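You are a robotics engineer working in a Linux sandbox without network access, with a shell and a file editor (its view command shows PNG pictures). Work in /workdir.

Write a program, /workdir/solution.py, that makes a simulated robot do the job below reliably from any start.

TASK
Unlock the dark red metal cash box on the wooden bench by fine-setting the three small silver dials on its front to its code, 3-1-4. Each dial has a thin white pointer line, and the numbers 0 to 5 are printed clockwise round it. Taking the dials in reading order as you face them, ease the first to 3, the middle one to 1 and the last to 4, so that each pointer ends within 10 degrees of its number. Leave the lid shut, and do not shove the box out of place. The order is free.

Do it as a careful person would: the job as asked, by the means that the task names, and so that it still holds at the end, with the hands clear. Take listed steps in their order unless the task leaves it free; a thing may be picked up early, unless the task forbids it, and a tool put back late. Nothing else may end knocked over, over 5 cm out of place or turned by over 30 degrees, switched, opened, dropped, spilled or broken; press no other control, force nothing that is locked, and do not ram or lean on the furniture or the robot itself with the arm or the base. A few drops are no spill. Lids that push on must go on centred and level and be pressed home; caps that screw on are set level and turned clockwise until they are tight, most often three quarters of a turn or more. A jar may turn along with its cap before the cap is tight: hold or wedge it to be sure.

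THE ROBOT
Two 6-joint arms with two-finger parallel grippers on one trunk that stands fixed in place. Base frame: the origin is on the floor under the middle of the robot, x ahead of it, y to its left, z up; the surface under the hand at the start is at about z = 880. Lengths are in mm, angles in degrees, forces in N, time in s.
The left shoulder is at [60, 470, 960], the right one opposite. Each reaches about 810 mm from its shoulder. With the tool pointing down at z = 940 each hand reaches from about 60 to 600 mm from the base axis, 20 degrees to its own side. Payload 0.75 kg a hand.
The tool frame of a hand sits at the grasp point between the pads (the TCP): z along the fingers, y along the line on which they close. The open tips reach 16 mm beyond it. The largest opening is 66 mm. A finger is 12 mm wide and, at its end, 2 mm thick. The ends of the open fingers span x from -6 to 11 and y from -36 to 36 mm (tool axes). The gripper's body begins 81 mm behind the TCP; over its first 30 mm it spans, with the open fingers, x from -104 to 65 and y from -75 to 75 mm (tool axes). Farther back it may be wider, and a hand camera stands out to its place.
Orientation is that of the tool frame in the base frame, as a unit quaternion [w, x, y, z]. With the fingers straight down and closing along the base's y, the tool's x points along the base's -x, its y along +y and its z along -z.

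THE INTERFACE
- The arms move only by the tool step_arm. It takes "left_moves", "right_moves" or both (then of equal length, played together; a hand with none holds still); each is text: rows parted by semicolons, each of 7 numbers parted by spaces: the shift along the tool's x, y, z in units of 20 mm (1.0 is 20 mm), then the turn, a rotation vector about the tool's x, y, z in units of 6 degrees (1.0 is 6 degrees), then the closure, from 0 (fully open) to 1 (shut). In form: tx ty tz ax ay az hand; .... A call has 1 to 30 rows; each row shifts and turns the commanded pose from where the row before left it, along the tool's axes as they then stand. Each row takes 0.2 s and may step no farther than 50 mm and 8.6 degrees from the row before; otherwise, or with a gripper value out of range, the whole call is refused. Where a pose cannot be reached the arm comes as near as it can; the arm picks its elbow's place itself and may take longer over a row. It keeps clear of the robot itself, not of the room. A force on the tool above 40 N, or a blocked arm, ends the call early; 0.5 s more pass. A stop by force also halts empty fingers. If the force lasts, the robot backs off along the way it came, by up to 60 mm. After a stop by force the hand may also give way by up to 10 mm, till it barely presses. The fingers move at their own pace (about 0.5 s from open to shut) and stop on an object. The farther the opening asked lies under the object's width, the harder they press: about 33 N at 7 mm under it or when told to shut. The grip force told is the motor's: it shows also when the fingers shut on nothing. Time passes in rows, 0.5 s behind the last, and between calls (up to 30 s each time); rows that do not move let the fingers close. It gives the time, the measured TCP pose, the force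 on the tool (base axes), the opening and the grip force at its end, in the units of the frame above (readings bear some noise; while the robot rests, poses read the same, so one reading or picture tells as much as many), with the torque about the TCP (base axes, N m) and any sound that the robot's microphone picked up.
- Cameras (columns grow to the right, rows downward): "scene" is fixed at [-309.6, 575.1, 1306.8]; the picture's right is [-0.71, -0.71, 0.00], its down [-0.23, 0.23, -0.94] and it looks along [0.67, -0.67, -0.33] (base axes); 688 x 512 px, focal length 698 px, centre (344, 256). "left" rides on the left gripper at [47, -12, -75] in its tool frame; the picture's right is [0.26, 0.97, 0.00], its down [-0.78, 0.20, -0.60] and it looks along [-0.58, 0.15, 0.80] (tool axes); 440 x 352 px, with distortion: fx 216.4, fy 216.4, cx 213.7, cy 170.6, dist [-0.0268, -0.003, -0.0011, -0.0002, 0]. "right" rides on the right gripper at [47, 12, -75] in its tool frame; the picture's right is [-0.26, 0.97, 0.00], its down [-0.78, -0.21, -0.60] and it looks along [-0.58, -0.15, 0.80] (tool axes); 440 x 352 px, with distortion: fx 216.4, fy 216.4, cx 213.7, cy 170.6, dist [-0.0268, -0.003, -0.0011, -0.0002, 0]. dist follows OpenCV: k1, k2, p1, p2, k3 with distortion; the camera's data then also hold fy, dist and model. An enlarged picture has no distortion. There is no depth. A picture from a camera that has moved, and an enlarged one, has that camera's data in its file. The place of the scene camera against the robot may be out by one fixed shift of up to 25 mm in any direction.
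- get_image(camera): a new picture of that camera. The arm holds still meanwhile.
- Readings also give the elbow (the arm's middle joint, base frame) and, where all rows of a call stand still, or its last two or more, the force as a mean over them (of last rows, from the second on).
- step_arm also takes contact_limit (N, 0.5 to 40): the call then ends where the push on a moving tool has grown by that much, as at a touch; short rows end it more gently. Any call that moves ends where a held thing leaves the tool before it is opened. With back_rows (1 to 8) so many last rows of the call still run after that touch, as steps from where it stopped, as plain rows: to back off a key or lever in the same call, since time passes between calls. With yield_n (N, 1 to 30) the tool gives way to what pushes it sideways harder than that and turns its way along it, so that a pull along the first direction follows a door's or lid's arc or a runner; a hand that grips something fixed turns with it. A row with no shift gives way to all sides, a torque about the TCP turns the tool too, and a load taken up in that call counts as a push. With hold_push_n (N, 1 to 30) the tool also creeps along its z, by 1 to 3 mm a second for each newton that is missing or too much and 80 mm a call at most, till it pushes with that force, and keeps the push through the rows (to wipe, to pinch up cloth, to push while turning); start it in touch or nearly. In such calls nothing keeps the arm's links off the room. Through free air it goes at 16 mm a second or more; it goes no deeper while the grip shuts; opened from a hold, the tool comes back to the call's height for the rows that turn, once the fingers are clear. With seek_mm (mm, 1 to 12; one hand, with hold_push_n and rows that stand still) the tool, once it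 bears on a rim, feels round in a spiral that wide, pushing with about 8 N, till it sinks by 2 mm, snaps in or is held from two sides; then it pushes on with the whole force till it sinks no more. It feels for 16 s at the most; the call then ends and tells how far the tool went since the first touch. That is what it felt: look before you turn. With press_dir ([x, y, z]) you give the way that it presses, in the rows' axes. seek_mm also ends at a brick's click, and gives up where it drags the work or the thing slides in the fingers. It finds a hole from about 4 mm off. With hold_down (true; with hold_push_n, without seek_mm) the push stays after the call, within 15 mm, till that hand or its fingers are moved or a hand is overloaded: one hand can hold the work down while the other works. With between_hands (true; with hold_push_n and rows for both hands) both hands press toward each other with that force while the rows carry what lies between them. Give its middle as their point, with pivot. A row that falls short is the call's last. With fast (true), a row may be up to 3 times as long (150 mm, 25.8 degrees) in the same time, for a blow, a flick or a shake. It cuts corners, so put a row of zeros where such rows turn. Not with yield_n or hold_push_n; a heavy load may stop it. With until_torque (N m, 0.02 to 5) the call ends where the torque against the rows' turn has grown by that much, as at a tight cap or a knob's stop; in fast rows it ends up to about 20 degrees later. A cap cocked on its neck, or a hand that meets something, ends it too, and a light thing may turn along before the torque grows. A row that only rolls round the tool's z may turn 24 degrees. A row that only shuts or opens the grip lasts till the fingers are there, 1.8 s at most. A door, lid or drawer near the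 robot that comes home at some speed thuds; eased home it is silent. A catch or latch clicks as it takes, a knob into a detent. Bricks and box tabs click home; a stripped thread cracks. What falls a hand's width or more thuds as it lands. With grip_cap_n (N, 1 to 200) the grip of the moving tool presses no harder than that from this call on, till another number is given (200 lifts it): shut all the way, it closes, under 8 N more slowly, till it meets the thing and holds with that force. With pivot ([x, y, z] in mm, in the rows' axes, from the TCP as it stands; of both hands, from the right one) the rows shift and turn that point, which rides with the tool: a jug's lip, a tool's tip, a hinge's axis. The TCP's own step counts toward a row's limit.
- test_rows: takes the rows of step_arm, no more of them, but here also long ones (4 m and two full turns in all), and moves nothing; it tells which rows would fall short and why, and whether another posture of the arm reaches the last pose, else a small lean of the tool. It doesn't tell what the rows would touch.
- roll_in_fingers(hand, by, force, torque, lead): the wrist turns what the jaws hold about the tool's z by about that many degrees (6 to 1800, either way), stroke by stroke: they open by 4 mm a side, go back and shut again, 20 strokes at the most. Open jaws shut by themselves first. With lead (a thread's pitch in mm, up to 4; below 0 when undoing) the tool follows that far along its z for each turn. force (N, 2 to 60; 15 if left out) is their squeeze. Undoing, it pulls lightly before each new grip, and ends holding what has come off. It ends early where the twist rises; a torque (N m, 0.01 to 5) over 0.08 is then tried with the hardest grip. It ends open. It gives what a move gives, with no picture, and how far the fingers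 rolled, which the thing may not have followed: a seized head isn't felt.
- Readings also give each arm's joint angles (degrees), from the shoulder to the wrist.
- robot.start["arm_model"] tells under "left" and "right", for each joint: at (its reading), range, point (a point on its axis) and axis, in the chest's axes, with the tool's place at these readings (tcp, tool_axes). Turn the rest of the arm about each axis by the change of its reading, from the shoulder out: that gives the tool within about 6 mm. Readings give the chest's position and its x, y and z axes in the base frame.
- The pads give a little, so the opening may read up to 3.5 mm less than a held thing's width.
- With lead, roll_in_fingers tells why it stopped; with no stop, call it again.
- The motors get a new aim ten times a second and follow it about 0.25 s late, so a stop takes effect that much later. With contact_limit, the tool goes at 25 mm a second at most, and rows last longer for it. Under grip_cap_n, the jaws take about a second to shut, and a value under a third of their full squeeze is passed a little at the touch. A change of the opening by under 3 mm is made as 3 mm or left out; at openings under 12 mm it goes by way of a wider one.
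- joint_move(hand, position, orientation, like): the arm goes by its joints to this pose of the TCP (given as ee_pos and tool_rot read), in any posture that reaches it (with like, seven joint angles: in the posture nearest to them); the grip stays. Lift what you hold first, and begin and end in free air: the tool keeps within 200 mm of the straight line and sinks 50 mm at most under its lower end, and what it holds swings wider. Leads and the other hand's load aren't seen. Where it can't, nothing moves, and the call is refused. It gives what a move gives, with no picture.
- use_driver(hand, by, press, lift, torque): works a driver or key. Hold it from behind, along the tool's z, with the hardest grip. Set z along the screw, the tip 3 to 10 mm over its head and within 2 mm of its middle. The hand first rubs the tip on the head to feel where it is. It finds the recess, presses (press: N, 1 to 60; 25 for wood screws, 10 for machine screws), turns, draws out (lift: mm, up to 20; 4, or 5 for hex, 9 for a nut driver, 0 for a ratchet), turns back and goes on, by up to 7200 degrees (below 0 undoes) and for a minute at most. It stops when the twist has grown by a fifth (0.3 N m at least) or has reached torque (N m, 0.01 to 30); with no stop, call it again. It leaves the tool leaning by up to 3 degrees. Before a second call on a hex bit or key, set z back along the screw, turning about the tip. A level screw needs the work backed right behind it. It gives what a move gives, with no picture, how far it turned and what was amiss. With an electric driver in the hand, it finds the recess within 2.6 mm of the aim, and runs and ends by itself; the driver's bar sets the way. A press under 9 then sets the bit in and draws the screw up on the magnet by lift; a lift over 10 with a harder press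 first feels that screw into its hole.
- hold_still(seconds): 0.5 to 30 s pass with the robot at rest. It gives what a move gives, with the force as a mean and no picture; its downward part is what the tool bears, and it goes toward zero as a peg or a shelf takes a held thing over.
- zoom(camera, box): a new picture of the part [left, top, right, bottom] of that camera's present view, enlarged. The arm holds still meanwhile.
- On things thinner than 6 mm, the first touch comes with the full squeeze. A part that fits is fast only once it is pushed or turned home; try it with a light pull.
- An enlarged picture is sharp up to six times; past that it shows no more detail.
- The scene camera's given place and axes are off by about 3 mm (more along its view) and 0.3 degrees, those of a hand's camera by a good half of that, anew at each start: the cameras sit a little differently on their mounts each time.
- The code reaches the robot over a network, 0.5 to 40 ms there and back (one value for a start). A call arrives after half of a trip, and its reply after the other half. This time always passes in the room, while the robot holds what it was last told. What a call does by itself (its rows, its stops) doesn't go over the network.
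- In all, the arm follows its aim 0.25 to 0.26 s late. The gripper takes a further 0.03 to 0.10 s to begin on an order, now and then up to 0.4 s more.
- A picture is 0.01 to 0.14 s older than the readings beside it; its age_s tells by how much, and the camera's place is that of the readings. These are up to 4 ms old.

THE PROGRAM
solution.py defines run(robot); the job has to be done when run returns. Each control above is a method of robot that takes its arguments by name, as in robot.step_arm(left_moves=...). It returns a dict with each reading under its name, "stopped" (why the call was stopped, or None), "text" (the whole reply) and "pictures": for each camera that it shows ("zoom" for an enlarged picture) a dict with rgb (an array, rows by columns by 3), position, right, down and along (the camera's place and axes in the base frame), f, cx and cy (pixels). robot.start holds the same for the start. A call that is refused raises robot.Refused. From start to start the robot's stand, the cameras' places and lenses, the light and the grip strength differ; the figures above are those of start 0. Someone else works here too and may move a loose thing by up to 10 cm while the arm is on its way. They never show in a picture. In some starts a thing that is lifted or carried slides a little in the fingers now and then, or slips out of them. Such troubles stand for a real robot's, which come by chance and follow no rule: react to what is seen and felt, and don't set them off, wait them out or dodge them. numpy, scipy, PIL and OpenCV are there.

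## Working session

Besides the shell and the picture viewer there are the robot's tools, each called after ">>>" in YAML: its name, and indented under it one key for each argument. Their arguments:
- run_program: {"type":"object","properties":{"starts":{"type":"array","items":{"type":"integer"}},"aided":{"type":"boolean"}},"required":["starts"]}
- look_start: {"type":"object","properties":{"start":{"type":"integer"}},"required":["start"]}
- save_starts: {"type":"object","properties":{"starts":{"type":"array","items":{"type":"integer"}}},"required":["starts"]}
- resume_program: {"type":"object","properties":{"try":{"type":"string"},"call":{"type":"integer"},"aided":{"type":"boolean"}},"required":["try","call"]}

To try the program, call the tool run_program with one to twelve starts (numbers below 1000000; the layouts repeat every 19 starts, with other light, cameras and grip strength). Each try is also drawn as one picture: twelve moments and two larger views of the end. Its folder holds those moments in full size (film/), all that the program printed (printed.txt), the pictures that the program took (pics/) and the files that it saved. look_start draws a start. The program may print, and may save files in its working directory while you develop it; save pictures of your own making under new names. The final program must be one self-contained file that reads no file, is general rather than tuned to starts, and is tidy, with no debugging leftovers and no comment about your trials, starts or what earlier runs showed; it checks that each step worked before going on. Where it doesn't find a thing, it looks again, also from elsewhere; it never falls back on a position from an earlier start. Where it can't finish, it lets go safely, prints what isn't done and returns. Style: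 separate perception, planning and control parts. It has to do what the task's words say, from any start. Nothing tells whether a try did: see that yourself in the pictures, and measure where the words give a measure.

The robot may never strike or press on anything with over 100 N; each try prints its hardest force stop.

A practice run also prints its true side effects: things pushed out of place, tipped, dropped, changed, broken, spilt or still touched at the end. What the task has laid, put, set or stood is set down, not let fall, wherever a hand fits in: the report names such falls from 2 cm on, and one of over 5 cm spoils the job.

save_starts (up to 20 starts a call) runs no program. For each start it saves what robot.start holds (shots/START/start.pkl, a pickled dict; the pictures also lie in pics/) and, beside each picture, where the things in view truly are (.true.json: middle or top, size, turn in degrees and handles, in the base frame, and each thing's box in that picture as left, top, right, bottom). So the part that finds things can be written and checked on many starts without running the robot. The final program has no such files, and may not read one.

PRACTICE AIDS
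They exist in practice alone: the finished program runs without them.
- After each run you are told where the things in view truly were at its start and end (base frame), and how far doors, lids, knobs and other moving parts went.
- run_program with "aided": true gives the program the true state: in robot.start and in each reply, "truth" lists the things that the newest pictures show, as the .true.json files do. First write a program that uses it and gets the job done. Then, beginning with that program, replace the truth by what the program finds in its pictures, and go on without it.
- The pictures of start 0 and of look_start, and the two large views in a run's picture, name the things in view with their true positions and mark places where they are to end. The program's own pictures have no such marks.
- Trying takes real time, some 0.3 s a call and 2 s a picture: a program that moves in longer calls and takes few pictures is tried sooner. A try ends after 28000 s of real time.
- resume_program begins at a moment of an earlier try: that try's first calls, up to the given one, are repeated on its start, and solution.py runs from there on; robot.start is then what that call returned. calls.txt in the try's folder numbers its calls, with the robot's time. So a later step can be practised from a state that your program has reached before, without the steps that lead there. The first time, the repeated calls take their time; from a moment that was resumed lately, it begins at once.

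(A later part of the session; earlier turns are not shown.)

>>> run_program:
  starts: [101,102,103,104,105,106,107,108,109,110,111,112]

```text
start 101: the program ran to its end; ended at 135 s after 138 calls; force stops 0; side effects: none; picture: runs/010_start101/film.png
truly, at the start (base frame, mm): craft fair cash box left wheel middle [319.0, 122.0, 920.0], turned to 100.0 degrees (shut 0.0, open 250.0); craft fair cash box middle wheel middle [319.0, 50.0, 920.0], turned to 150.0 degrees (shut 0.0, open 250.0); craft fair cash box right wheel middle [319.0, -22.0, 920.0], turned to 150.0 degrees (shut 0.0, open 250.0); cash box lid middle [409.0, 50.0, 972.0], turned to -0.0 degrees (shut 0.0, open 100.0); craft fair cash box middle [410.0, 50.0, 922.0], turned -90.0 degrees; receipt book middle [410.0, 110.0, 890.0], turned -90.0 degrees; paper rosette middle [545.0, 205.0, 881.0], turned -90.0 degrees; paper rosette middle [545.0, 290.0, 881.0], turned -90.0 degrees; bookplate middle [540.0, -95.0, 880.0], turned -93.0 degrees; bookplate middle [540.0, 10.0, 880.0], turned -86.0 degrees; pin back middle [530.0, 405.0, 886.0], turned -90.0 degrees; stuffed envelope middle [530.0, -260.0, 881.0], turned -88.0 degrees; pin back middle [560.0, 460.0, 886.0], turned -90.0 degrees; badge parts tray middle [545.0, 490.0, 887.0], turned -90.0 degrees; eyelet press lever middle [716.0, 210.0, 1200.0], turned to -0.0 degrees (shut 0.0, open 58.0); badge front middle [530.0, 521.0, 886.0], turned -90.0 degrees
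truly, at the end (base frame, mm): craft fair cash box left wheel middle [318.0, 122.0, 920.0], turned to 150.0 degrees (shut 0.0, open 250.0); craft fair cash box middle wheel middle [318.0, 50.0, 920.0], turned to 50.0 degrees (shut 0.0, open 250.0); craft fair cash box right wheel middle [318.0, -22.0, 920.0], turned to 199.8 degrees (shut 0.0, open 250.0); receipt book middle [410.0, 110.0, 890.0], turned -90.0 degrees; cash box lid middle [409.0, 50.0, 972.0], turned to -0.0 degrees (shut 0.0, open 100.0); pin back middle [530.0, 405.0, 886.0], turned -90.0 degrees; paper rosette middle [545.0, 290.0, 881.0], turned -90.0 degrees; stuffed envelope middle [530.0, -260.0, 881.0], turned -88.0 degrees; stuffed envelope middle [530.0, -425.0, 881.0], turned -93.0 degrees; craft fair cash box middle [410.0, 50.0, 922.0], turned -90.0 degrees; pin back middle [560.0, 460.0, 886.0], turned -90.0 degrees; badge parts tray middle [545.0, 490.0, 887.0], turned -90.0 degrees; badge front middle [530.0, 521.0, 886.0], turned -90.0 degrees; card offcut middle [493.0, -571.0, 880.0], turned -91.0 degrees; card offcut middle [520.0, -569.0, 880.0], turned -94.0 degrees; wax seal stamp middle [635.0, -310.0, 925.0], turned -90.0 degrees
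truly, parts that move: craft fair cash box left wheel turns from 0 (shut) to 250 (open) degrees: 100 at the start, 98.9 to 150 on the way, 150 at the end; craft fair cash box middle wheel turns from 0 (shut) to 250 (open) degrees: 150 at the start, 48.7 to 150 on the way, 50 at the end; craft fair cash box right wheel turns from 0 (shut) to 250 (open) degrees: 150 at the start, 149.8 to 200.8 on the way, 199.8 at the end; cash box lid turns from 0 (shut) to 100 (open) degrees: -0 at the start, -0 to -0 on the way, -0 at the end; eyelet press lever turns from 0 (shut) to 58 (open) degrees: -0 at the start, -0 to -0 on the way, -0 at the end; eyelet press ram slides from 0 (shut) to 35 (open) mm: -0.5 at the start, -0.5 to -0.5 on the way, -0.5 at the end; seal press ram slides from 0 (shut) to 35 (open) mm: -0.5 at the start, -0.5 to -0.5 on the way, -0.5 at the end
first dial 0 degrees from 3
middle dial 0 degrees from 1
last dial 1 degrees from 4

start 102: the program ran to its end; ended at 159 s after 162 calls; force stops 0; side effects: none; picture: runs/010_start102/film.png
truly, at the start (base frame, mm): craft fair cash box left wheel middle [369.0, 72.0, 920.0], turned to 100.0 degrees (shut 0.0, open 250.0); craft fair cash box middle wheel middle [369.0, 0.0, 920.0], turned to 150.0 degrees (shut 0.0, open 250.0); craft fair cash box right wheel middle [369.0, -72.0, 920.0], turned to 150.0 degrees (shut 0.0, open 250.0); cash box lid middle [459.0, 0.0, 972.0], turned to -0.0 degrees (shut 0.0, open 100.0); craft fair cash box middle [460.0, 0.0, 922.0], turned -90.0 degrees; paper rosette middle [595.0, 155.0, 881.0], turned -90.0 degrees; bookplate middle [590.0, -145.0, 880.0], turned -93.0 degrees; paper rosette middle [595.0, 70.0, 881.0],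 turned -90.0 degrees; paper rosette middle [595.0, 240.0, 881.0], turned -90.0 degrees; stuffed envelope middle [580.0, -310.0, 881.0], turned -88.0 degrees; sealing wax bead middle [673.0, -244.0, 888.0], turned -90.0 degrees; sealing wax bead middle [673.0, -270.0, 888.0], turned -90.0 degrees; sealing wax bead middle [673.0, -296.0, 888.0], turned -90.0 degrees; wax bead dish middle [685.0, -270.0, 885.0], turned -90.0 degrees; sealing wax bead middle [697.0, -244.0, 888.0], turned -90.0 degrees; sealing wax bead middle [697.0, -270.0, 888.0], turned -90.0 degrees
truly, at the end (base frame, mm): craft fair cash box left wheel middle [368.0, 73.0, 920.0], turned to 150.0 degrees (shut 0.0, open 250.0); craft fair cash box middle wheel middle [368.0, 1.0, 920.0], turned to 50.0 degrees (shut 0.0, open 250.0); craft fair cash box right wheel middle [368.0, -71.0, 920.0], turned to 200.0 degrees (shut 0.0, open 250.0); pin back middle [580.0, 355.0, 886.0], turned -90.0 degrees; stuffed envelope middle [580.0, -310.0, 881.0], turned -88.0 degrees; cash box lid middle [459.0, 0.0, 972.0], turned to -0.0 degrees (shut 0.0, open 100.0); badge front middle [580.0, 471.0, 886.0], turned -90.0 degrees; paper rosette middle [595.0, 240.0, 881.0], turned -90.0 degrees; badge parts tray middle [595.0, 440.0, 887.0], turned -90.0 degrees; stuffed envelope middle [580.0, -475.0, 881.0], turned -93.0 degrees; pin back middle [610.0, 410.0, 886.0], turned -90.0 degrees; craft fair cash box middle [459.0, 0.0, 922.0], turned -90.0 degrees; paper rosette middle [595.0, 155.0, 881.0], turned -90.0 degrees
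truly, parts that move: craft fair cash box left wheel turns from 0 (shut) to 250 (open) degrees: 100 at the start, 100 to 150.2 on the way, 150 at the end; craft fair cash box middle wheel turns from 0 (shut) to 250 (open) degrees: 150 at the start, 50 to 150 on the way, 50 at the end; craft fair cash box right wheel turns from 0 (shut) to 250 (open) degrees: 150 at the start, 148.4 to 200 on the way, 200 at the end; cash box lid turns from 0 (shut) to 100 (open) degrees: -0 at the start, -0 to -0 on the way, -0 at the end; eyelet press ram slides from 0 (shut) to 35 (open) mm: -0.5 at the start, -0.5 to -0.5 on the way, -0.5 at the end; seal press ram slides from 0 (shut) to 35 (open) mm: -0.5 at the start, -0.5 to -0.5 on the way, -0.5 at the end
first dial 0 degrees from 3
middle dial 0 degrees from 1
last dial 0 degrees from 4

start 103: the program ran to its end; ended at 133 s after 130 calls; force stops 0; side effects: none; picture: runs/010_start103/film.png
truly, at the start (base frame, mm): craft fair cash box left wheel middle [369.0, 122.0, 920.0], turned to 100.0 degrees (shut 0.0, open 250.0); craft fair cash box middle wheel middle [369.0, 50.0, 920.0], turned to 150.0 degrees (shut 0.0, open 250.0); craft fair cash box right wheel middle [369.0, -22.0, 920.0], turned to 150.0 degrees (shut 0.0, open 250.0); cash box lid middle [459.0, 50.0, 972.0], turned to -0.0 degrees (shut 0.0, open 100.0); craft fair cash box middle [460.0, 50.0, 922.0], turned -90.0 degrees; bookplate middle [590.0, -95.0, 880.0], turned -93.0 degrees; stuffed envelope middle [580.0, -260.0, 881.0], turned -88.0 degrees; paper rosette middle [595.0, 290.0, 881.0], turned -90.0 degrees; paper rosette middle [595.0, 205.0, 881.0], turned -90.0 degrees; pin back middle [580.0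, 405.0, 886.0], turned -90.0 degrees; sealing wax bead middle [673.0, -194.0, 888.0], turned -90.0 degrees; sealing wax bead middle [673.0, -220.0, 888.0], turned -90.0 degrees; sealing wax bead middle [673.0, -246.0, 888.0], turned -90.0 degrees; sealing wax bead middle [697.0, -194.0, 888.0], turned -90.0 degrees; wax bead dish middle [685.0, -220.0, 885.0], turned -90.0 degrees; sealing wax bead middle [697.0, -220.0, 888.0], turned -90.0 degrees
truly, at the end (base frame, mm): craft fair cash box left wheel middle [368.0, 122.0, 920.0], turned to 150.0 degrees (shut 0.0, open 250.0); craft fair cash box middle wheel middle [368.0, 50.0, 920.0], turned to 50.0 degrees (shut 0.0, open 250.0); craft fair cash box right wheel middle [368.0, -22.0, 920.0], turned to 200.1 degrees (shut 0.0, open 250.0); cash box lid middle [459.0, 50.0, 972.0], turned to -0.0 degrees (shut 0.0, open 100.0); pin back middle [580.0, 405.0, 886.0], turned -90.0 degrees; craft fair cash box middle [460.0, 50.0, 922.0], turned -90.0 degrees; stuffed envelope middle [580.0, -260.0, 881.0], turned -88.0 degrees; stuffed envelope middle [580.0, -425.0, 881.0], turned -93.0 degrees; badge front middle [580.0, 521.0, 886.0], turned -90.0 degrees; badge parts tray middle [595.0, 490.0, 887.0], turned -90.0 degrees; card offcut middle [543.0, -571.0, 880.0], turned -91.0 degrees; pin back middle [610.0, 460.0, 886.0], turned -90.0 degrees
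truly, parts that move: craft fair cash box left wheel turns from 0 (shut) to 250 (open) degrees: 100 at the start, 98 to 150 on the way, 150 at the end; craft fair cash box middle wheel turns from 0 (shut) to 250 (open) degrees: 150 at the start, 49.6 to 150 on the way, 50 at the end; craft fair cash box right wheel turns from 0 (shut) to 250 (open) degrees: 150 at the start, 149.9 to 201.3 on the way, 200.1 at the end; cash box lid turns from 0 (shut) to 100 (open) degrees: -0 at the start, -0 to -0 on the way, -0 at the end; eyelet press lever turns from 0 (shut) to 58 (open) degrees: -0 at the start, -0 to -0 on the way, -0 at the end; eyelet press ram slides from 0 (shut) to 35 (open) mm: -0.5 at the start, -0.5 to -0.5 on the way, -0.5 at the end; seal press ram slides from 0 (shut) to 35 (open) mm: -0.5 at the start, -0.5 to -0.5 on the way, -0.5 at the end
first dial 0 degrees from 3
middle dial 0 degrees from 1
last dial 0 degrees from 4

start 104: the program ran to its end; ended at 136 s after 134 calls; force stops 0; side effects: none; picture: runs/010_start104/film.png
truly, at the start (base frame, mm): craft fair cash box left wheel middle [319.0, 122.0, 920.0], turned to 100.0 degrees (shut 0.0, open 250.0); craft fair cash box middle wheel middle [319.0, 50.0, 920.0], turned to 150.0 degrees (shut 0.0, open 250.0); craft fair cash box right wheel middle [319.0, -22.0, 920.0], turned to 150.0 degrees (shut 0.0, open 250.0); cash box lid middle [409.0, 50.0, 972.0], turned to -0.0 degrees (shut 0.0, open 100.0); craft fair cash box middle [410.0, 50.0, 922.0], turned -90.0 degrees; paper rosette middle [545.0, 205.0, 881.0], turned -90.0 degrees; paper rosette middle [545.0, 290.0, 881.0], turned -90.0 degrees; paper rosette middle [545.0, 120.0, 881.0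], turned -90.0 degrees; pin back middle [530.0, 405.0, 886.0], turned -90.0 degrees; bookplate middle [540.0, -95.0, 880.0], turned -93.0 degrees; stuffed envelope middle [530.0, -260.0, 881.0], turned -88.0 degrees; badge parts tray middle [545.0, 490.0, 887.0], turned -90.0 degrees; eyelet press lever middle [716.0, 210.0, 1200.0], turned to -0.0 degrees (shut 0.0, open 58.0); badge front middle [530.0, 521.0, 886.0], turned -90.0 degrees; eyelet press ram middle [725.0, 210.0, 967.0], slid to -0.5 (shut 0.0, open 35.0); sealing wax bead middle [623.0, -194.0, 888.0], turned -90.0 degrees
truly, at the end (base frame, mm): craft fair cash box left wheel middle [318.0, 121.0, 920.0], turned to 150.0 degrees (shut 0.0, open 250.0); craft fair cash box middle wheel middle [318.0, 49.0, 920.0], turned to 50.1 degrees (shut 0.0, open 250.0); craft fair cash box right wheel middle [318.0, -23.0, 920.0], turned to 199.8 degrees (shut 0.0, open 250.0); cash box lid middle [409.0, 50.0, 972.0], turned to -0.0 degrees (shut 0.0, open 100.0); pin back middle [530.0, 405.0, 886.0], turned -90.0 degrees; stuffed envelope middle [530.0, -260.0, 881.0], turned -88.0 degrees; stuffed envelope middle [530.0, -425.0, 881.0], turned -93.0 degrees; craft fair cash box middle [410.0, 50.0, 922.0], turned -90.0 degrees; paper rosette middle [545.0, 205.0, 881.0], turned -90.0 degrees; pin back middle [560.0, 460.0, 886.0], turned -90.0 degrees; badge parts tray middle [545.0, 490.0, 887.0], turned -90.0 degrees; badge front middle [530.0, 521.0, 886.0], turned -90.0 degrees; card offcut middle [493.0, -571.0, 880.0], turned -91.0 degrees; card offcut middle [520.0, -569.0, 880.0], turned -94.0 degrees; wax seal stamp middle [635.0, -310.0, 925.0], turned -90.0 degrees; paper rosette middle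 [545.0, 120.0, 881.0], turned -90.0 degrees
truly, parts that move: craft fair cash box left wheel turns from 0 (shut) to 250 (open) degrees: 100 at the start, 99.8 to 150.1 on the way, 150 at the end; craft fair cash box middle wheel turns from 0 (shut) to 250 (open) degrees: 150 at the start, 50.1 to 150 on the way, 50.1 at the end; craft fair cash box right wheel turns from 0 (shut) to 250 (open) degrees: 150 at the start, 149.8 to 200.6 on the way, 199.8 at the end; cash box lid turns from 0 (shut) to 100 (open) degrees: -0 at the start, -0 to -0 on the way, -0 at the end; eyelet press lever turns from 0 (shut) to 58 (open) degrees: -0 at the start, -0 to -0 on the way, -0 at the end; eyelet press ram slides from 0 (shut) to 35 (open) mm: -0.5 at the start, -0.5 to -0.5 on the way, -0.5 at the end; seal press ram slides from 0 (shut) to 35 (open) mm: -0.5 at the start, -0.5 to -0.5 on the way, -0.5 at the end
first dial 0 degrees from 3
middle dial 1 degrees from 1
last dial 0 degrees from 4

start 105: the program ran to its end; ended at 162 s after 162 calls; force stops 0; side effects: none; picture: runs/010_start105/film.png
truly, at the start (base frame, mm): craft fair cash box left wheel middle [369.0, 72.0, 920.0], turned to 100.0 degrees (shut 0.0, open 250.0); craft fair cash box middle wheel middle [369.0, 0.0, 920.0], turned to 150.0 degrees (shut 0.0, open 250.0); craft fair cash box right wheel middle [369.0, -72.0, 920.0], turned to 150.0 degrees (shut 0.0, open 250.0); cash box lid middle [459.0, 0.0, 972.0], turned to -0.0 degrees (shut 0.0, open 100.0); craft fair cash box middle [460.0, 0.0, 922.0], turned -90.0 degrees; bookplate middle [590.0, -145.0, 880.0], turned -93.0 degrees; paper rosette middle [595.0, 155.0, 881.0], turned -90.0 degrees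; paper rosette middle [595.0, 70.0, 881.0], turned -90.0 degrees; paper rosette middle [595.0, 240.0, 881.0], turned -90.0 degrees; stuffed envelope middle [580.0, -310.0, 881.0], turned -88.0 degrees; pin back middle [580.0, 355.0, 886.0], turned -90.0 degrees; sealing wax bead middle [673.0, -244.0, 888.0], turned -90.0 degrees; sealing wax bead middle [673.0, -270.0, 888.0], turned -90.0 degrees; sealing wax bead middle [673.0, -296.0, 888.0], turned -90.0 degrees; wax bead dish middle [685.0, -270.0, 885.0], turned -90.0 degrees; sealing wax bead middle [697.0, -244.0, 888.0], turned -90.0 degrees
truly, at the end (base frame, mm): craft fair cash box left wheel middle [368.0, 73.0, 920.0], turned to 150.0 degrees (shut 0.0, open 250.0); craft fair cash box middle wheel middle [368.0, 1.0, 920.0], turned to 50.0 degrees (shut 0.0, open 250.0); craft fair cash box right wheel middle [368.0, -71.0, 920.0], turned to 200.2 degrees (shut 0.0, open 250.0); pin back middle [580.0, 355.0, 886.0], turned -90.0 degrees; stuffed envelope middle [580.0, -310.0, 881.0], turned -88.0 degrees; cash box lid middle [459.0, 1.0, 972.0], turned to -0.0 degrees (shut 0.0, open 100.0); badge front middle [580.0, 471.0, 886.0], turned -90.0 degrees; paper rosette middle [595.0, 240.0, 881.0], turned -90.0 degrees; badge parts tray middle [595.0, 440.0, 887.0], turned -90.0 degrees; pin back middle [610.0, 410.0, 886.0], turned -90.0 degrees; stuffed envelope middle [580.0, -475.0, 881.0], turned -93.0 degrees; craft fair cash box middle [459.0, 1.0, 922.0], turned -90.0 degrees; paper rosette middle [595.0, 155.0, 881.0], turned -90.0 degrees; bookplate middle [590.0, -145.0, 880.0], turned -93.0 degrees
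truly, parts that move: craft fair cash box left wheel turns from 0 (shut) to 250 (open) degrees: 100 at the start, 98.4 to 150 on the way, 150 at the end; craft fair cash box middle wheel turns from 0 (shut) to 250 (open) degrees: 150 at the start, 50 to 150 on the way, 50 at the end; craft fair cash box right wheel turns from 0 (shut) to 250 (open) degrees: 150 at the start, 149.9 to 201.7 on the way, 200.2 at the end; cash box lid turns from 0 (shut) to 100 (open) degrees: -0 at the start, -0 to -0 on the way, -0 at the end; eyelet press ram slides from 0 (shut) to 35 (open) mm: -0.5 at the start, -0.5 to -0.5 on the way, -0.5 at the end; seal press ram slides from 0 (shut) to 35 (open) mm: -0.5 at the start, -0.5 to -0.5 on the way, -0.5 at the end
first dial 0 degrees from 3
middle dial 0 degrees from 1
last dial 1 degrees from 4

start 106: the program ran to its end; ended at 150 s after 142 calls; force stops 0; side effects: none; picture: runs/010_start106/film.png
truly, at the start (base frame, mm): craft fair cash box left wheel middle [369.0, 122.0, 920.0], turned to 100.0 degrees (shut 0.0, open 250.0); craft fair cash box middle wheel middle [369.0, 50.0, 920.0], turned to 150.0 degrees (shut 0.0, open 250.0); craft fair cash box right wheel middle [369.0, -22.0, 920.0], turned to 150.0 degrees (shut 0.0, open 250.0); cash box lid middle [459.0, 50.0, 972.0], turned to -0.0 degrees (shut 0.0, open 100.0); craft fair cash box middle [460.0, 50.0, 922.0], turned -90.0 degrees; paper rosette middle [595.0, 205.0, 881.0], turned -90.0 degrees; paper rosette middle [595.0, 120.0, 881.0], turned -90.0 degrees; bookplate middle [590.0, -95.0, 880.0], turned -93.0 degrees; paper rosette middle [595.0, 290.0, 881.0], turned -90.0 degrees; stuffed envelope middle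 [580.0, -260.0, 881.0], turned -88.0 degrees; pin back middle [580.0, 405.0, 886.0], turned -90.0 degrees
truly, at the end (base frame, mm): craft fair cash box left wheel middle [368.0, 124.0, 920.0], turned to 150.0 degrees (shut 0.0, open 250.0); craft fair cash box middle wheel middle [367.0, 52.0, 920.0], turned to 50.0 degrees (shut 0.0, open 250.0); craft fair cash box right wheel middle [367.0, -20.0, 920.0], turned to 199.9 degrees (shut 0.0, open 250.0); cash box lid middle [458.0, 51.0, 972.0], turned to -0.0 degrees (shut 0.0, open 100.0); pin back middle [580.0, 405.0, 886.0], turned -90.0 degrees; craft fair cash box middle [459.0, 51.0, 922.0], turned -91.0 degrees; stuffed envelope middle [580.0, -260.0, 881.0], turned -88.0 degrees; stuffed envelope middle [580.0, -425.0, 881.0], turned -93.0 degrees; paper rosette middle [595.0, 290.0, 881.0], turned -90.0 degrees; paper rosette middle [595.0, 205.0, 881.0], turned -90.0 degrees; badge front middle [580.0, 521.0, 886.0], turned -90.0 degrees; badge parts tray middle [595.0, 490.0, 887.0], turned -90.0 degrees; pin back middle [610.0, 460.0, 886.0], turned -90.0 degrees; card offcut middle [543.0, -571.0, 880.0], turned -91.0 degrees
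truly, parts that move: craft fair cash box left wheel turns from 0 (shut) to 250 (open) degrees: 100 at the start, 99.9 to 150.1 on the way, 150 at the end; craft fair cash box middle wheel turns from 0 (shut) to 250 (open) degrees: 150 at the start, 50 to 150 on the way, 50 at the end; craft fair cash box right wheel turns from 0 (shut) to 250 (open) degrees: 150 at the start, 149.8 to 199.9 on the way, 199.9 at the end; cash box lid turns from 0 (shut) to 100 (open) degrees: -0 at the start, -0 to -0 on the way, -0 at the end; eyelet press ram slides from 0 (shut) to 35 (open) mm: -0.5 at the start, -0.5 to -0.5 on the way, -0.5 at the end; seal press ram slides from 0 (shut) to 35 (open) mm: -0.5 at the start, -0.5 to -0.5 on the way, -0.5 at the end
first dial 0 degrees from 3
middle dial 0 degrees from 1
last dial 0 degrees from 4

start 107: the program ran to its end; ended at 123 s after 114 calls; force stops 0; side effects: none; picture: runs/010_start107/film.png
truly, at the start (base frame, mm): craft fair cash box left wheel middle [319.0, 122.0, 920.0], turned to 100.0 degrees (shut 0.0, open 250.0); craft fair cash box middle wheel middle [319.0, 50.0, 920.0], turned to 150.0 degrees (shut 0.0, open 250.0); craft fair cash box right wheel middle [319.0, -22.0, 920.0], turned to 150.0 degrees (shut 0.0, open 250.0); cash box lid middle [409.0, 50.0, 972.0], turned to -0.0 degrees (shut 0.0, open 100.0); craft fair cash box middle [410.0, 50.0, 922.0], turned -90.0 degrees; bookplate middle [540.0, -95.0, 880.0], turned -93.0 degrees; paper rosette middle [545.0, 205.0, 881.0], turned -90.0 degrees; paper rosette middle [545.0, 290.0, 881.0], turned -90.0 degrees; stuffed envelope middle [530.0, -260.0, 881.0], turned -88.0 degrees; sealing wax bead middle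 [623.0, -194.0, 888.0], turned -90.0 degrees; sealing wax bead middle [623.0, -220.0, 888.0], turned -90.0 degrees; eyelet press lever middle [716.0, 210.0, 1200.0], turned to -0.0 degrees (shut 0.0, open 58.0); sealing wax bead middle [623.0, -246.0, 888.0], turned -90.0 degrees; sealing wax bead middle [647.0, -194.0, 888.0], turned -90.0 degrees; wax bead dish middle [635.0, -220.0, 885.0], turned -90.0 degrees; sealing wax bead middle [647.0, -220.0, 888.0], turned -90.0 degrees
truly, at the end (base frame, mm): craft fair cash box left wheel middle [319.0, 125.0, 920.0], turned to 150.0 degrees (shut 0.0, open 250.0); craft fair cash box middle wheel middle [318.0, 53.0, 920.0], turned to 50.1 degrees (shut 0.0, open 250.0); craft fair cash box right wheel middle [317.0, -19.0, 920.0], turned to 200.3 degrees (shut 0.0, open 250.0); cash box lid middle [408.0, 52.0, 972.0], turned to -0.0 degrees (shut 0.0, open 100.0); pin back middle [530.0, 405.0, 886.0], turned -90.0 degrees; stuffed envelope middle [530.0, -260.0, 881.0], turned -88.0 degrees; stuffed envelope middle [530.0, -425.0, 881.0], turned -93.0 degrees; paper rosette middle [545.0, 290.0, 881.0], turned -90.0 degrees; craft fair cash box middle [409.0, 52.0, 922.0], turned -91.0 degrees; pin back middle [560.0, 460.0, 886.0], turned -90.0 degrees; badge parts tray middle [545.0, 490.0, 887.0], turned -90.0 degrees; badge front middle [530.0, 521.0, 886.0], turned -90.0 degrees; card offcut middle [520.0, -569.0, 880.0], turned -94.0 degrees; wax seal stamp middle [635.0, -310.0, 925.0], turned -90.0 degrees; bookplate middle [540.0, -95.0, 880.0], turned -93.0 degrees; sealing wax bead middle [623.0, -246.0, 888.0], turned -90.0 degrees
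truly, parts that move: craft fair cash box left wheel turns from 0 (shut) to 250 (open) degrees: 100 at the start, 99.8 to 150.1 on the way, 150 at the end; craft fair cash box middle wheel turns from 0 (shut) to 250 (open) degrees: 150 at the start, 49.2 to 150 on the way, 50.1 at the end; craft fair cash box right wheel turns from 0 (shut) to 250 (open) degrees: 150 at the start, 149.8 to 200.3 on the way, 200.3 at the end; cash box lid turns from 0 (shut) to 100 (open) degrees: -0 at the start, -0 to -0 on the way, -0 at the end; eyelet press lever turns from 0 (shut) to 58 (open) degrees: -0 at the start, -0 to -0 on the way, -0 at the end; eyelet press ram slides from 0 (shut) to 35 (open) mm: -0.5 at the start, -0.5 to -0.5 on the way, -0.5 at the end; seal press ram slides from 0 (shut) to 35 (open) mm: -0.5 at the start, -0.5 to -0.5 on the way, -0.5 at the end
first dial 0 degrees from 3
middle dial 1 degrees from 1
last dial 0 degrees from 4

start 108: the program ran to its end; ended at 133 s after 123 calls; force stops 0; side effects: none; picture: runs/010_start108/film.png
truly, at the start (base frame, mm): craft fair cash box left wheel middle [369.0, 72.0, 920.0], turned to 100.0 degrees (shut 0.0, open 250.0); craft fair cash box middle wheel middle [369.0, 0.0, 920.0], turned to 150.0 degrees (shut 0.0, open 250.0); craft fair cash box right wheel middle [369.0, -72.0, 920.0], turned to 150.0 degrees (shut 0.0, open 250.0); cash box lid middle [459.0, 0.0, 972.0], turned to -0.0 degrees (shut 0.0, open 100.0); craft fair cash box middle [460.0, 0.0, 922.0], turned -90.0 degrees; bookplate middle [590.0, -145.0, 880.0], turned -93.0 degrees; paper rosette middle [595.0, 155.0, 881.0], turned -90.0 degrees; stuffed envelope middle [580.0, -310.0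, 881.0], turned -88.0 degrees; paper rosette middle [595.0, 240.0, 881.0], turned -90.0 degrees; paper rosette middle [595.0, 70.0, 881.0], turned -90.0 degrees; pin back middle [580.0, 355.0, 886.0], turned -90.0 degrees; sealing wax bead middle [673.0, -244.0, 888.0], turned -90.0 degrees; sealing wax bead middle [673.0, -270.0, 888.0], turned -90.0 degrees; sealing wax bead middle [673.0, -296.0, 888.0], turned -90.0 degrees; wax bead dish middle [685.0, -270.0, 885.0], turned -90.0 degrees; sealing wax bead middle [697.0, -244.0, 888.0], turned -90.0 degrees
truly, at the end (base frame, mm): craft fair cash box left wheel middle [368.0, 70.0, 920.0], turned to 150.0 degrees (shut 0.0, open 250.0); craft fair cash box middle wheel middle [369.0, -2.0, 920.0], turned to 50.0 degrees (shut 0.0, open 250.0); craft fair cash box right wheel middle [369.0, -74.0, 920.0], turned to 200.0 degrees (shut 0.0, open 250.0); pin back middle [580.0, 355.0, 886.0], turned -90.0 degrees; stuffed envelope middle [580.0, -310.0, 881.0], turned -88.0 degrees; cash box lid middle [459.0, -1.0, 972.0], turned to -0.0 degrees (shut 0.0, open 100.0); badge front middle [580.0, 471.0, 886.0], turned -90.0 degrees; paper rosette middle [595.0, 240.0, 881.0], turned -90.0 degrees; badge parts tray middle [595.0, 440.0, 887.0], turned -90.0 degrees; stuffed envelope middle [580.0, -475.0, 881.0], turned -93.0 degrees; pin back middle [610.0, 410.0, 886.0], turned -90.0 degrees; craft fair cash box middle [460.0, -1.0, 922.0], turned -90.0 degrees; paper rosette middle [595.0, 155.0, 881.0], turned -90.0 degrees; bookplate middle [590.0, -145.0, 880.0], turned -93.0 degrees
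truly, parts that move: craft fair cash box left wheel turns from 0 (shut) to 250 (open) degrees: 100 at the start, 99.8 to 150.2 on the way, 150 at the end; craft fair cash box middle wheel turns from 0 (shut) to 250 (open) degrees: 150 at the start, 49.3 to 150 on the way, 50 at the end; craft fair cash box right wheel turns from 0 (shut) to 250 (open) degrees: 150 at the start, 149.8 to 201.1 on the way, 200 at the end; cash box lid turns from 0 (shut) to 100 (open) degrees: -0 at the start, -0 to -0 on the way, -0 at the end; eyelet press ram slides from 0 (shut) to 35 (open) mm: -0.5 at the start, -0.5 to -0.5 on the way, -0.5 at the end; seal press ram slides from 0 (shut) to 35 (open) mm: -0.5 at the start, -0.5 to -0.5 on the way, -0.5 at the end
first dial 0 degrees from 3
middle dial 1 degrees from 1
last dial 0 degrees from 4

start 109: the program ran to its end; ended at 121 s after 115 calls; force stops 0; side effects: none; picture: runs/010_start109/film.png
truly, at the start (base frame, mm): craft fair cash box left wheel middle [369.0, 122.0, 920.0], turned to 100.0 degrees (shut 0.0, open 250.0); craft fair cash box middle wheel middle [369.0, 50.0, 920.0], turned to 150.0 degrees (shut 0.0, open 250.0); craft fair cash box right wheel middle [369.0, -22.0, 920.0], turned to 150.0 degrees (shut 0.0, open 250.0); cash box lid middle [459.0, 50.0, 972.0], turned to -0.0 degrees (shut 0.0, open 100.0); craft fair cash box middle [460.0, 50.0, 922.0], turned -90.0 degrees; paper rosette middle [595.0, 290.0, 881.0], turned -90.0 degrees; pin back middle [580.0, 405.0, 886.0], turned -90.0 degrees; paper rosette middle [595.0, 205.0, 881.0], turned -90.0 degrees; pin back middle [610.0, 460.0, 886.0], turned -90.0 degrees; paper rosette middle [595.0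, 120.0, 881.0], turned -90.0 degrees; badge parts tray middle [595.0, 490.0, 887.0], turned -90.0 degrees; bookplate middle [590.0, -95.0, 880.0], turned -93.0 degrees; eyelet press lever middle [766.0, 210.0, 1200.0], turned to -0.0 degrees (shut 0.0, open 58.0); badge front middle [610.0, 577.0, 886.0], turned -90.0 degrees; stuffed envelope middle [580.0, -260.0, 881.0], turned -88.0 degrees; eyelet press ram middle [775.0, 210.0, 967.0], slid to -0.5 (shut 0.0, open 35.0)
truly, at the end (base frame, mm): craft fair cash box left wheel middle [368.0, 122.0, 920.0], turned to 150.0 degrees (shut 0.0, open 250.0); craft fair cash box middle wheel middle [368.0, 50.0, 920.0], turned to 50.0 degrees (shut 0.0, open 250.0); craft fair cash box right wheel middle [368.0, -22.0, 920.0], turned to 199.8 degrees (shut 0.0, open 250.0); cash box lid middle [459.0, 50.0, 972.0], turned to -0.0 degrees (shut 0.0, open 100.0); pin back middle [580.0, 405.0, 886.0], turned -90.0 degrees; craft fair cash box middle [460.0, 50.0, 922.0], turned -90.0 degrees; stuffed envelope middle [580.0, -260.0, 881.0], turned -88.0 degrees; stuffed envelope middle [580.0, -425.0, 881.0], turned -93.0 degrees; paper rosette middle [595.0, 290.0, 881.0], turned -90.0 degrees; paper rosette middle [595.0, 205.0, 881.0], turned -90.0 degrees; card offcut middle [543.0, -571.0, 880.0], turned -91.0 degrees; badge front middle [580.0, 521.0, 886.0], turned -90.0 degrees; badge parts tray middle [595.0, 490.0, 887.0], turned -90.0 degrees; pin back middle [610.0, 460.0, 886.0], turned -90.0 degrees; card offcut middle [570.0, -569.0, 880.0], turned -94.0 degrees
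truly, parts that move: craft fair cash box left wheel turns from 0 (shut) to 250 (open) degrees: 100 at the start, 99.8 to 150 on the way, 150 at the end; craft fair cash box middle wheel turns from 0 (shut) to 250 (open) degrees: 150 at the start, 49.5 to 150 on the way, 50 at the end; craft fair cash box right wheel turns from 0 (shut) to 250 (open) degrees: 150 at the start, 149.4 to 200.7 on the way, 199.8 at the end; cash box lid turns from 0 (shut) to 100 (open) degrees: -0 at the start, -0 to -0 on the way, -0 at the end; eyelet press lever turns from 0 (shut) to 58 (open) degrees: -0 at the start, -0 to -0 on the way, -0 at the end; eyelet press ram slides from 0 (shut) to 35 (open) mm: -0.5 at the start, -0.5 to -0.5 on the way, -0.5 at the end; seal press ram slides from 0 (shut) to 35 (open) mm: -0.5 at the start, -0.5 to -0.5 on the way, -0.5 at the end
first dial 0 degrees from 3
middle dial 0 degrees from 1
last dial 0 degrees from 4

start 110: the program ran to its end; ended at 143 s after 141 calls; force stops 0; side effects: none; picture: runs/010_start110/film.png
truly, at the start (base frame, mm): craft fair cash box left wheel middle [319.0, 122.0, 920.0], turned to 100.0 degrees (shut 0.0, open 250.0); craft fair cash box middle wheel middle [319.0, 50.0, 920.0], turned to 150.0 degrees (shut 0.0, open 250.0); craft fair cash box right wheel middle [319.0, -22.0, 920.0], turned to 150.0 degrees (shut 0.0, open 250.0); cash box lid middle [409.0, 50.0, 972.0], turned to -0.0 degrees (shut 0.0, open 100.0); craft fair cash box middle [410.0, 50.0, 922.0], turned -90.0 degrees; bookplate middle [540.0, -95.0, 880.0], turned -93.0 degrees; bookplate middle [540.0, 10.0, 880.0], turned -86.0 degrees; paper rosette middle [545.0, 205.0, 881.0], turned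 -90.0 degrees; paper rosette middle [545.0, 290.0, 881.0], turned -90.0 degrees; paper rosette middle [545.0, 120.0, 881.0], turned -90.0 degrees; stuffed envelope middle [530.0, -260.0, 881.0], turned -88.0 degrees; pin back middle [530.0, 405.0, 886.0], turned -90.0 degrees; sealing wax bead middle [623.0, -194.0, 888.0], turned -90.0 degrees; sealing wax bead middle [623.0, -220.0, 888.0], turned -90.0 degrees; sealing wax bead middle [647.0, -194.0, 888.0], turned -90.0 degrees; wax bead dish middle [635.0, -220.0, 885.0], turned -90.0 degrees
truly, at the end (base frame, mm): craft fair cash box left wheel middle [319.0, 125.0, 920.0], turned to 150.0 degrees (shut 0.0, open 250.0); craft fair cash box middle wheel middle [318.0, 53.0, 920.0], turned to 50.0 degrees (shut 0.0, open 250.0); craft fair cash box right wheel middle [317.0, -19.0, 920.0], turned to 200.1 degrees (shut 0.0, open 250.0); cash box lid middle [408.0, 52.0, 972.0], turned to -0.0 degrees (shut 0.0, open 100.0); pin back middle [530.0, 405.0, 886.0], turned -90.0 degrees; stuffed envelope middle [530.0, -260.0, 881.0], turned -88.0 degrees; stuffed envelope middle [530.0, -425.0, 881.0], turned -93.0 degrees; paper rosette middle [545.0, 290.0, 881.0], turned -90.0 degrees; craft fair cash box middle [409.0, 52.0, 922.0], turned -91.0 degrees; pin back middle [560.0, 460.0, 886.0], turned -90.0 degrees; badge parts tray middle [545.0, 490.0, 887.0], turned -90.0 degrees; badge front middle [530.0, 521.0, 886.0], turned -90.0 degrees; card offcut middle [493.0, -571.0, 880.0], turned -91.0 degrees; card offcut middle [520.0, -569.0, 880.0], turned -94.0 degrees; wax seal stamp middle [635.0, -310.0, 925.0], turned -90.0 degrees; card offcut middle [547.0, -571.0, 880.0], turned -90.0 degrees
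truly, parts that move: craft fair cash box left wheel turns from 0 (shut) to 250 (open) degrees: 100 at the start, 99.9 to 150.2 on the way, 150 at the end; craft fair cash box middle wheel turns from 0 (shut) to 250 (open) degrees: 150 at the start, 49.8 to 150 on the way, 50 at the end; craft fair cash box right wheel turns from 0 (shut) to 250 (open) degrees: 150 at the start, 148.8 to 200.1 on the way, 200.1 at the end; cash box lid turns from 0 (shut) to 100 (open) degrees: -0 at the start, -0 to -0 on the way, -0 at the end; eyelet press ram slides from 0 (shut) to 35 (open) mm: -0.5 at the start, -0.5 to -0.5 on the way, -0.5 at the end; seal press ram slides from 0 (shut) to 35 (open) mm: -0.5 at the start, -0.5 to -0.5 on the way, -0.5 at the end
first dial 0 degrees from 3
middle dial 0 degrees from 1
last dial 0 degrees from 4

start 111: the program ran to its end; ended at 118 s after 118 calls; force stops 0; side effects: none; picture: runs/010_start111/film.png
truly, at the start (base frame, mm): craft fair cash box left wheel middle [369.0, 72.0, 920.0], turned to 100.0 degrees (shut 0.0, open 250.0); craft fair cash box middle wheel middle [369.0, 0.0, 920.0], turned to 150.0 degrees (shut 0.0, open 250.0); craft fair cash box right wheel middle [369.0, -72.0, 920.0], turned to 150.0 degrees (shut 0.0, open 250.0); cash box lid middle [459.0, 0.0, 972.0], turned to -0.0 degrees (shut 0.0, open 100.0); craft fair cash box middle [460.0, 0.0, 922.0], turned -90.0 degrees; paper rosette middle [595.0, 155.0, 881.0], turned -90.0 degrees; paper rosette middle [595.0, 70.0, 881.0], turned -90.0 degrees; bookplate middle [590.0, -145.0, 880.0], turned -93.0 degrees; paper rosette middle [595.0, 240.0, 881.0], turned -90.0 degrees; stuffed envelope middle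 [580.0, -310.0, 881.0], turned -88.0 degrees; pin back middle [580.0, 355.0, 886.0], turned -90.0 degrees; sealing wax bead middle [673.0, -244.0, 888.0], turned -90.0 degrees; sealing wax bead middle [673.0, -270.0, 888.0], turned -90.0 degrees; sealing wax bead middle [673.0, -296.0, 888.0], turned -90.0 degrees; wax bead dish middle [685.0, -270.0, 885.0], turned -90.0 degrees; sealing wax bead middle [697.0, -244.0, 888.0], turned -90.0 degrees
truly, at the end (base frame, mm): craft fair cash box left wheel middle [368.0, 75.0, 920.0], turned to 150.0 degrees (shut 0.0, open 250.0); craft fair cash box middle wheel middle [367.0, 3.0, 920.0], turned to 49.9 degrees (shut 0.0, open 250.0); craft fair cash box right wheel middle [366.0, -69.0, 920.0], turned to 200.1 degrees (shut 0.0, open 250.0); stuffed envelope middle [580.0, -310.0, 881.0], turned -88.0 degrees; cash box lid middle [458.0, 2.0, 972.0], turned to -0.0 degrees (shut 0.0, open 100.0); stuffed envelope middle [580.0, -475.0, 881.0], turned -93.0 degrees; badge parts tray middle [595.0, 440.0, 887.0], turned -90.0 degrees; craft fair cash box middle [459.0, 2.0, 922.0], turned -91.0 degrees; bookplate middle [590.0, -145.0, 880.0], turned -93.0 degrees; paper rosette middle [595.0, 155.0, 881.0], turned -90.0 degrees
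truly, parts that move: craft fair cash box left wheel turns from 0 (shut) to 250 (open) degrees: 100 at the start, 99.3 to 150.1 on the way, 150 at the end; craft fair cash box middle wheel turns from 0 (shut) to 250 (open) degrees: 150 at the start, 49.8 to 150 on the way, 49.9 at the end; craft fair cash box right wheel turns from 0 (shut) to 250 (open) degrees: 150 at the start, 150 to 200.4 on the way, 200.1 at the end; cash box lid turns from 0 (shut) to 100 (open) degrees: -0 at the start, -0 to -0 on the way, -0 at the end; eyelet press ram slides from 0 (shut) to 35 (open) mm: -0.5 at the start, -0.5 to -0.5 on the way, -0.5 at the end; seal press ram slides from 0 (shut) to 35 (open) mm: -0.5 at the start, -0.5 to -0.5 on the way, -0.5 at the end
first dial 0 degrees from 3
middle dial 0 degrees from 1
last dial 0 degrees from 4

start 112: the program ran to its end; ended at 181 s after 175 calls; force stops 0; side effects: none; picture: runs/010_start112/film.png
truly, at the start (base frame, mm): craft fair cash box left wheel middle [369.0, 122.0, 920.0], turned to 100.0 degrees (shut 0.0, open 250.0); craft fair cash box middle wheel middle [369.0, 50.0, 920.0], turned to 150.0 degrees (shut 0.0, open 250.0); craft fair cash box right wheel middle [369.0, -22.0, 920.0], turned to 150.0 degrees (shut 0.0, open 250.0); cash box lid middle [459.0, 50.0, 972.0], turned to -0.0 degrees (shut 0.0, open 100.0); craft fair cash box middle [460.0, 50.0, 922.0], turned -90.0 degrees; bookplate middle [590.0, -95.0, 880.0], turned -93.0 degrees; paper rosette middle [595.0, 205.0, 881.0], turned -90.0 degrees; paper rosette middle [595.0, 290.0, 881.0], turned -90.0 degrees; stuffed envelope middle [580.0, -260.0, 881.0], turned -88.0 degrees; pin back middle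 [580.0, 405.0, 886.0], turned -90.0 degrees; sealing wax bead middle [673.0, -194.0, 888.0], turned -90.0 degrees; sealing wax bead middle [673.0, -220.0, 888.0], turned -90.0 degrees; sealing wax bead middle [673.0, -246.0, 888.0], turned -90.0 degrees; wax bead dish middle [685.0, -220.0, 885.0], turned -90.0 degrees; pin back middle [610.0, 460.0, 886.0], turned -90.0 degrees; sealing wax bead middle [697.0, -194.0, 888.0], turned -90.0 degrees
truly, at the end (base frame, mm): craft fair cash box left wheel middle [367.0, 121.0, 920.0], turned to 150.2 degrees (shut 0.0, open 250.0); craft fair cash box middle wheel middle [368.0, 49.0, 920.0], turned to 49.9 degrees (shut 0.0, open 250.0); craft fair cash box right wheel middle [368.0, -23.0, 920.0], turned to 200.0 degrees (shut 0.0, open 250.0); cash box lid middle [458.0, 50.0, 972.0], turned to -0.0 degrees (shut 0.0, open 100.0); pin back middle [580.0, 405.0, 886.0], turned -90.0 degrees; craft fair cash box middle [459.0, 50.0, 922.0], turned -90.0 degrees; paper rosette middle [595.0, 290.0, 881.0], turned -90.0 degrees; stuffed envelope middle [580.0, -260.0, 881.0], turned -88.0 degrees; stuffed envelope middle [580.0, -425.0, 881.0], turned -93.0 degrees; badge front middle [580.0, 521.0, 886.0], turned -90.0 degrees; badge parts tray middle [595.0, 490.0, 887.0], turned -90.0 degrees; pin back middle [610.0, 460.0, 886.0], turned -90.0 degrees; card offcut middle [543.0, -571.0, 880.0], turned -91.0 degrees
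truly, parts that move: craft fair cash box left wheel turns from 0 (shut) to 250 (open) degrees: 100 at the start, 99.8 to 150.2 on the way, 150.2 at the end; craft fair cash box middle wheel turns from 0 (shut) to 250 (open) degrees: 150 at the start, 49.8 to 151 on the way, 49.9 at the end; craft fair cash box right wheel turns from 0 (shut) to 250 (open) degrees: 150 at the start, 150 to 201 on the way, 200 at the end; cash box lid turns from 0 (shut) to 100 (open) degrees: -0 at the start, -0 to -0 on the way, -0 at the end; seal press ram slides from 0 (shut) to 35 (open) mm: -0.5 at the start, -0.5 to -0.5 on the way, -0.5 at the end; eyelet press ram slides from 0 (shut) to 35 (open) mm: -0.5 at the start, -0.5 to -0.5 on the way, -0.5 at the end
first dial 0 degrees from 3
middle dial 0 degrees from 1
last dial 0 degrees from 4
```

```bash
cd /workdir && ls runs/010_start101/pics | tail -12 && python3 - <<'E'
import glob
from PIL import Image, ImageDraw
ims=[]
for s in range(101,113):
    f=sorted(glob.glob(f'runs/010_start{s}/pics/*zoom*.png'))[-4]
    im=Image.open(f).convert('RGB'); im=im.resize((480,int(480*im.height/im.width)))
    im=im.rotate(180); h=im.height; im=im.crop((0,int(h*.2),480,int(h*.8))); ImageDraw.Draw(im).text((4,4),str(s),fill='yellow'); ims.append(im)
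w,h=ims[0].size
M=Image.new('RGB',(3*w,4*h))
for i,im in enumerate(ims): M.paste(im,((i%3)*w,(i//3)*h))
M.save('pics/final_rows.png'); print(M.size)
E
```

```text
151_zoom.json
151_zoom.png
155_left.json
155_left.png
156_zoom.json
156_zoom.png
157_zoom.json
157_zoom.png
158_zoom.json
158_zoom.png
159_zoom.json
159_zoom.png
(1440, 916)
```

View /workdir/pics/final_rows.png

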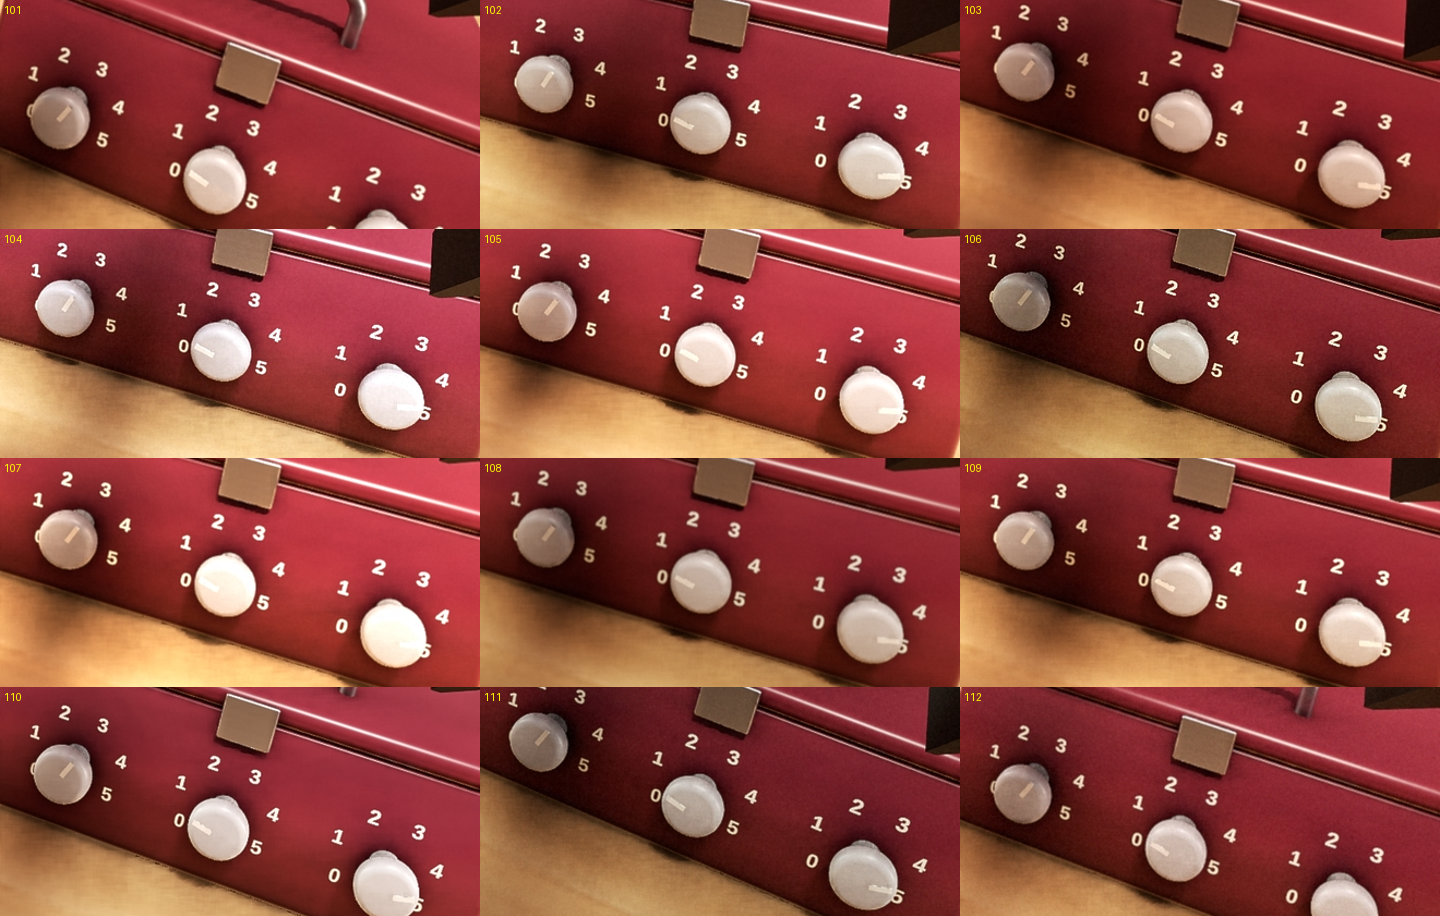

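View /workdir/runs/010_start111/film.png

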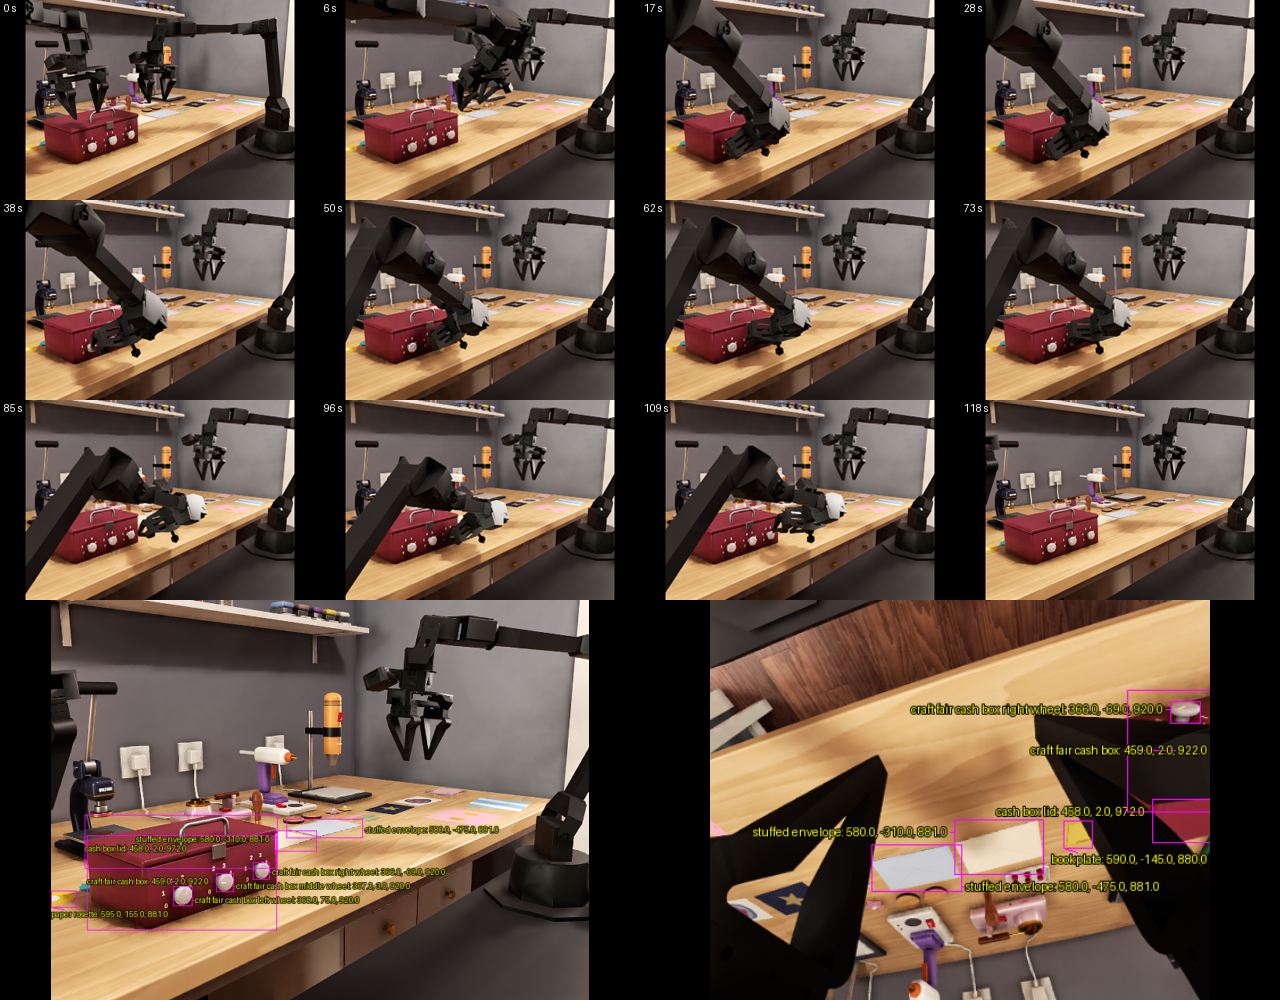

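```bash
cd /workdir && head -12 runs/010_start107/calls.txt | cut -c1-160; python3 - <<'E'
import glob, json
from PIL import Image, ImageDraw
import numpy as np
fs=sorted(glob.glob('runs/010_start107/pics/*zoom.png'))
ims=[]
for f in fs:
    im=Image.open(f).convert('RGB').rotate(180); im=im.resize((200,160)); ImageDraw.Draw(im).text((2,2),f.split('/')[-1][:3],fill='yellow'); ims.append(im)
n=len(ims); M=Image.new('RGB',(7*200,160*((n+6)//7)))
for i,im in enumerate(ims): M.paste(im,((i%7)*200,(i//7)*160))
M.save('pics/z107.png'); print(n)
E
```

```text
1 0.1 s get_image
2 3.0 s step_arm
3 5.4 s step_arm
4 5.4 s zoom
5 5.5 s get_image
6 5.6 s zoom
7 9.0 s step_arm
8 9.0 s zoom
9 11.3 s step_arm
10 12.8 s step_arm
11 12.9 s zoom
12 14.7 s step_arm
33
```

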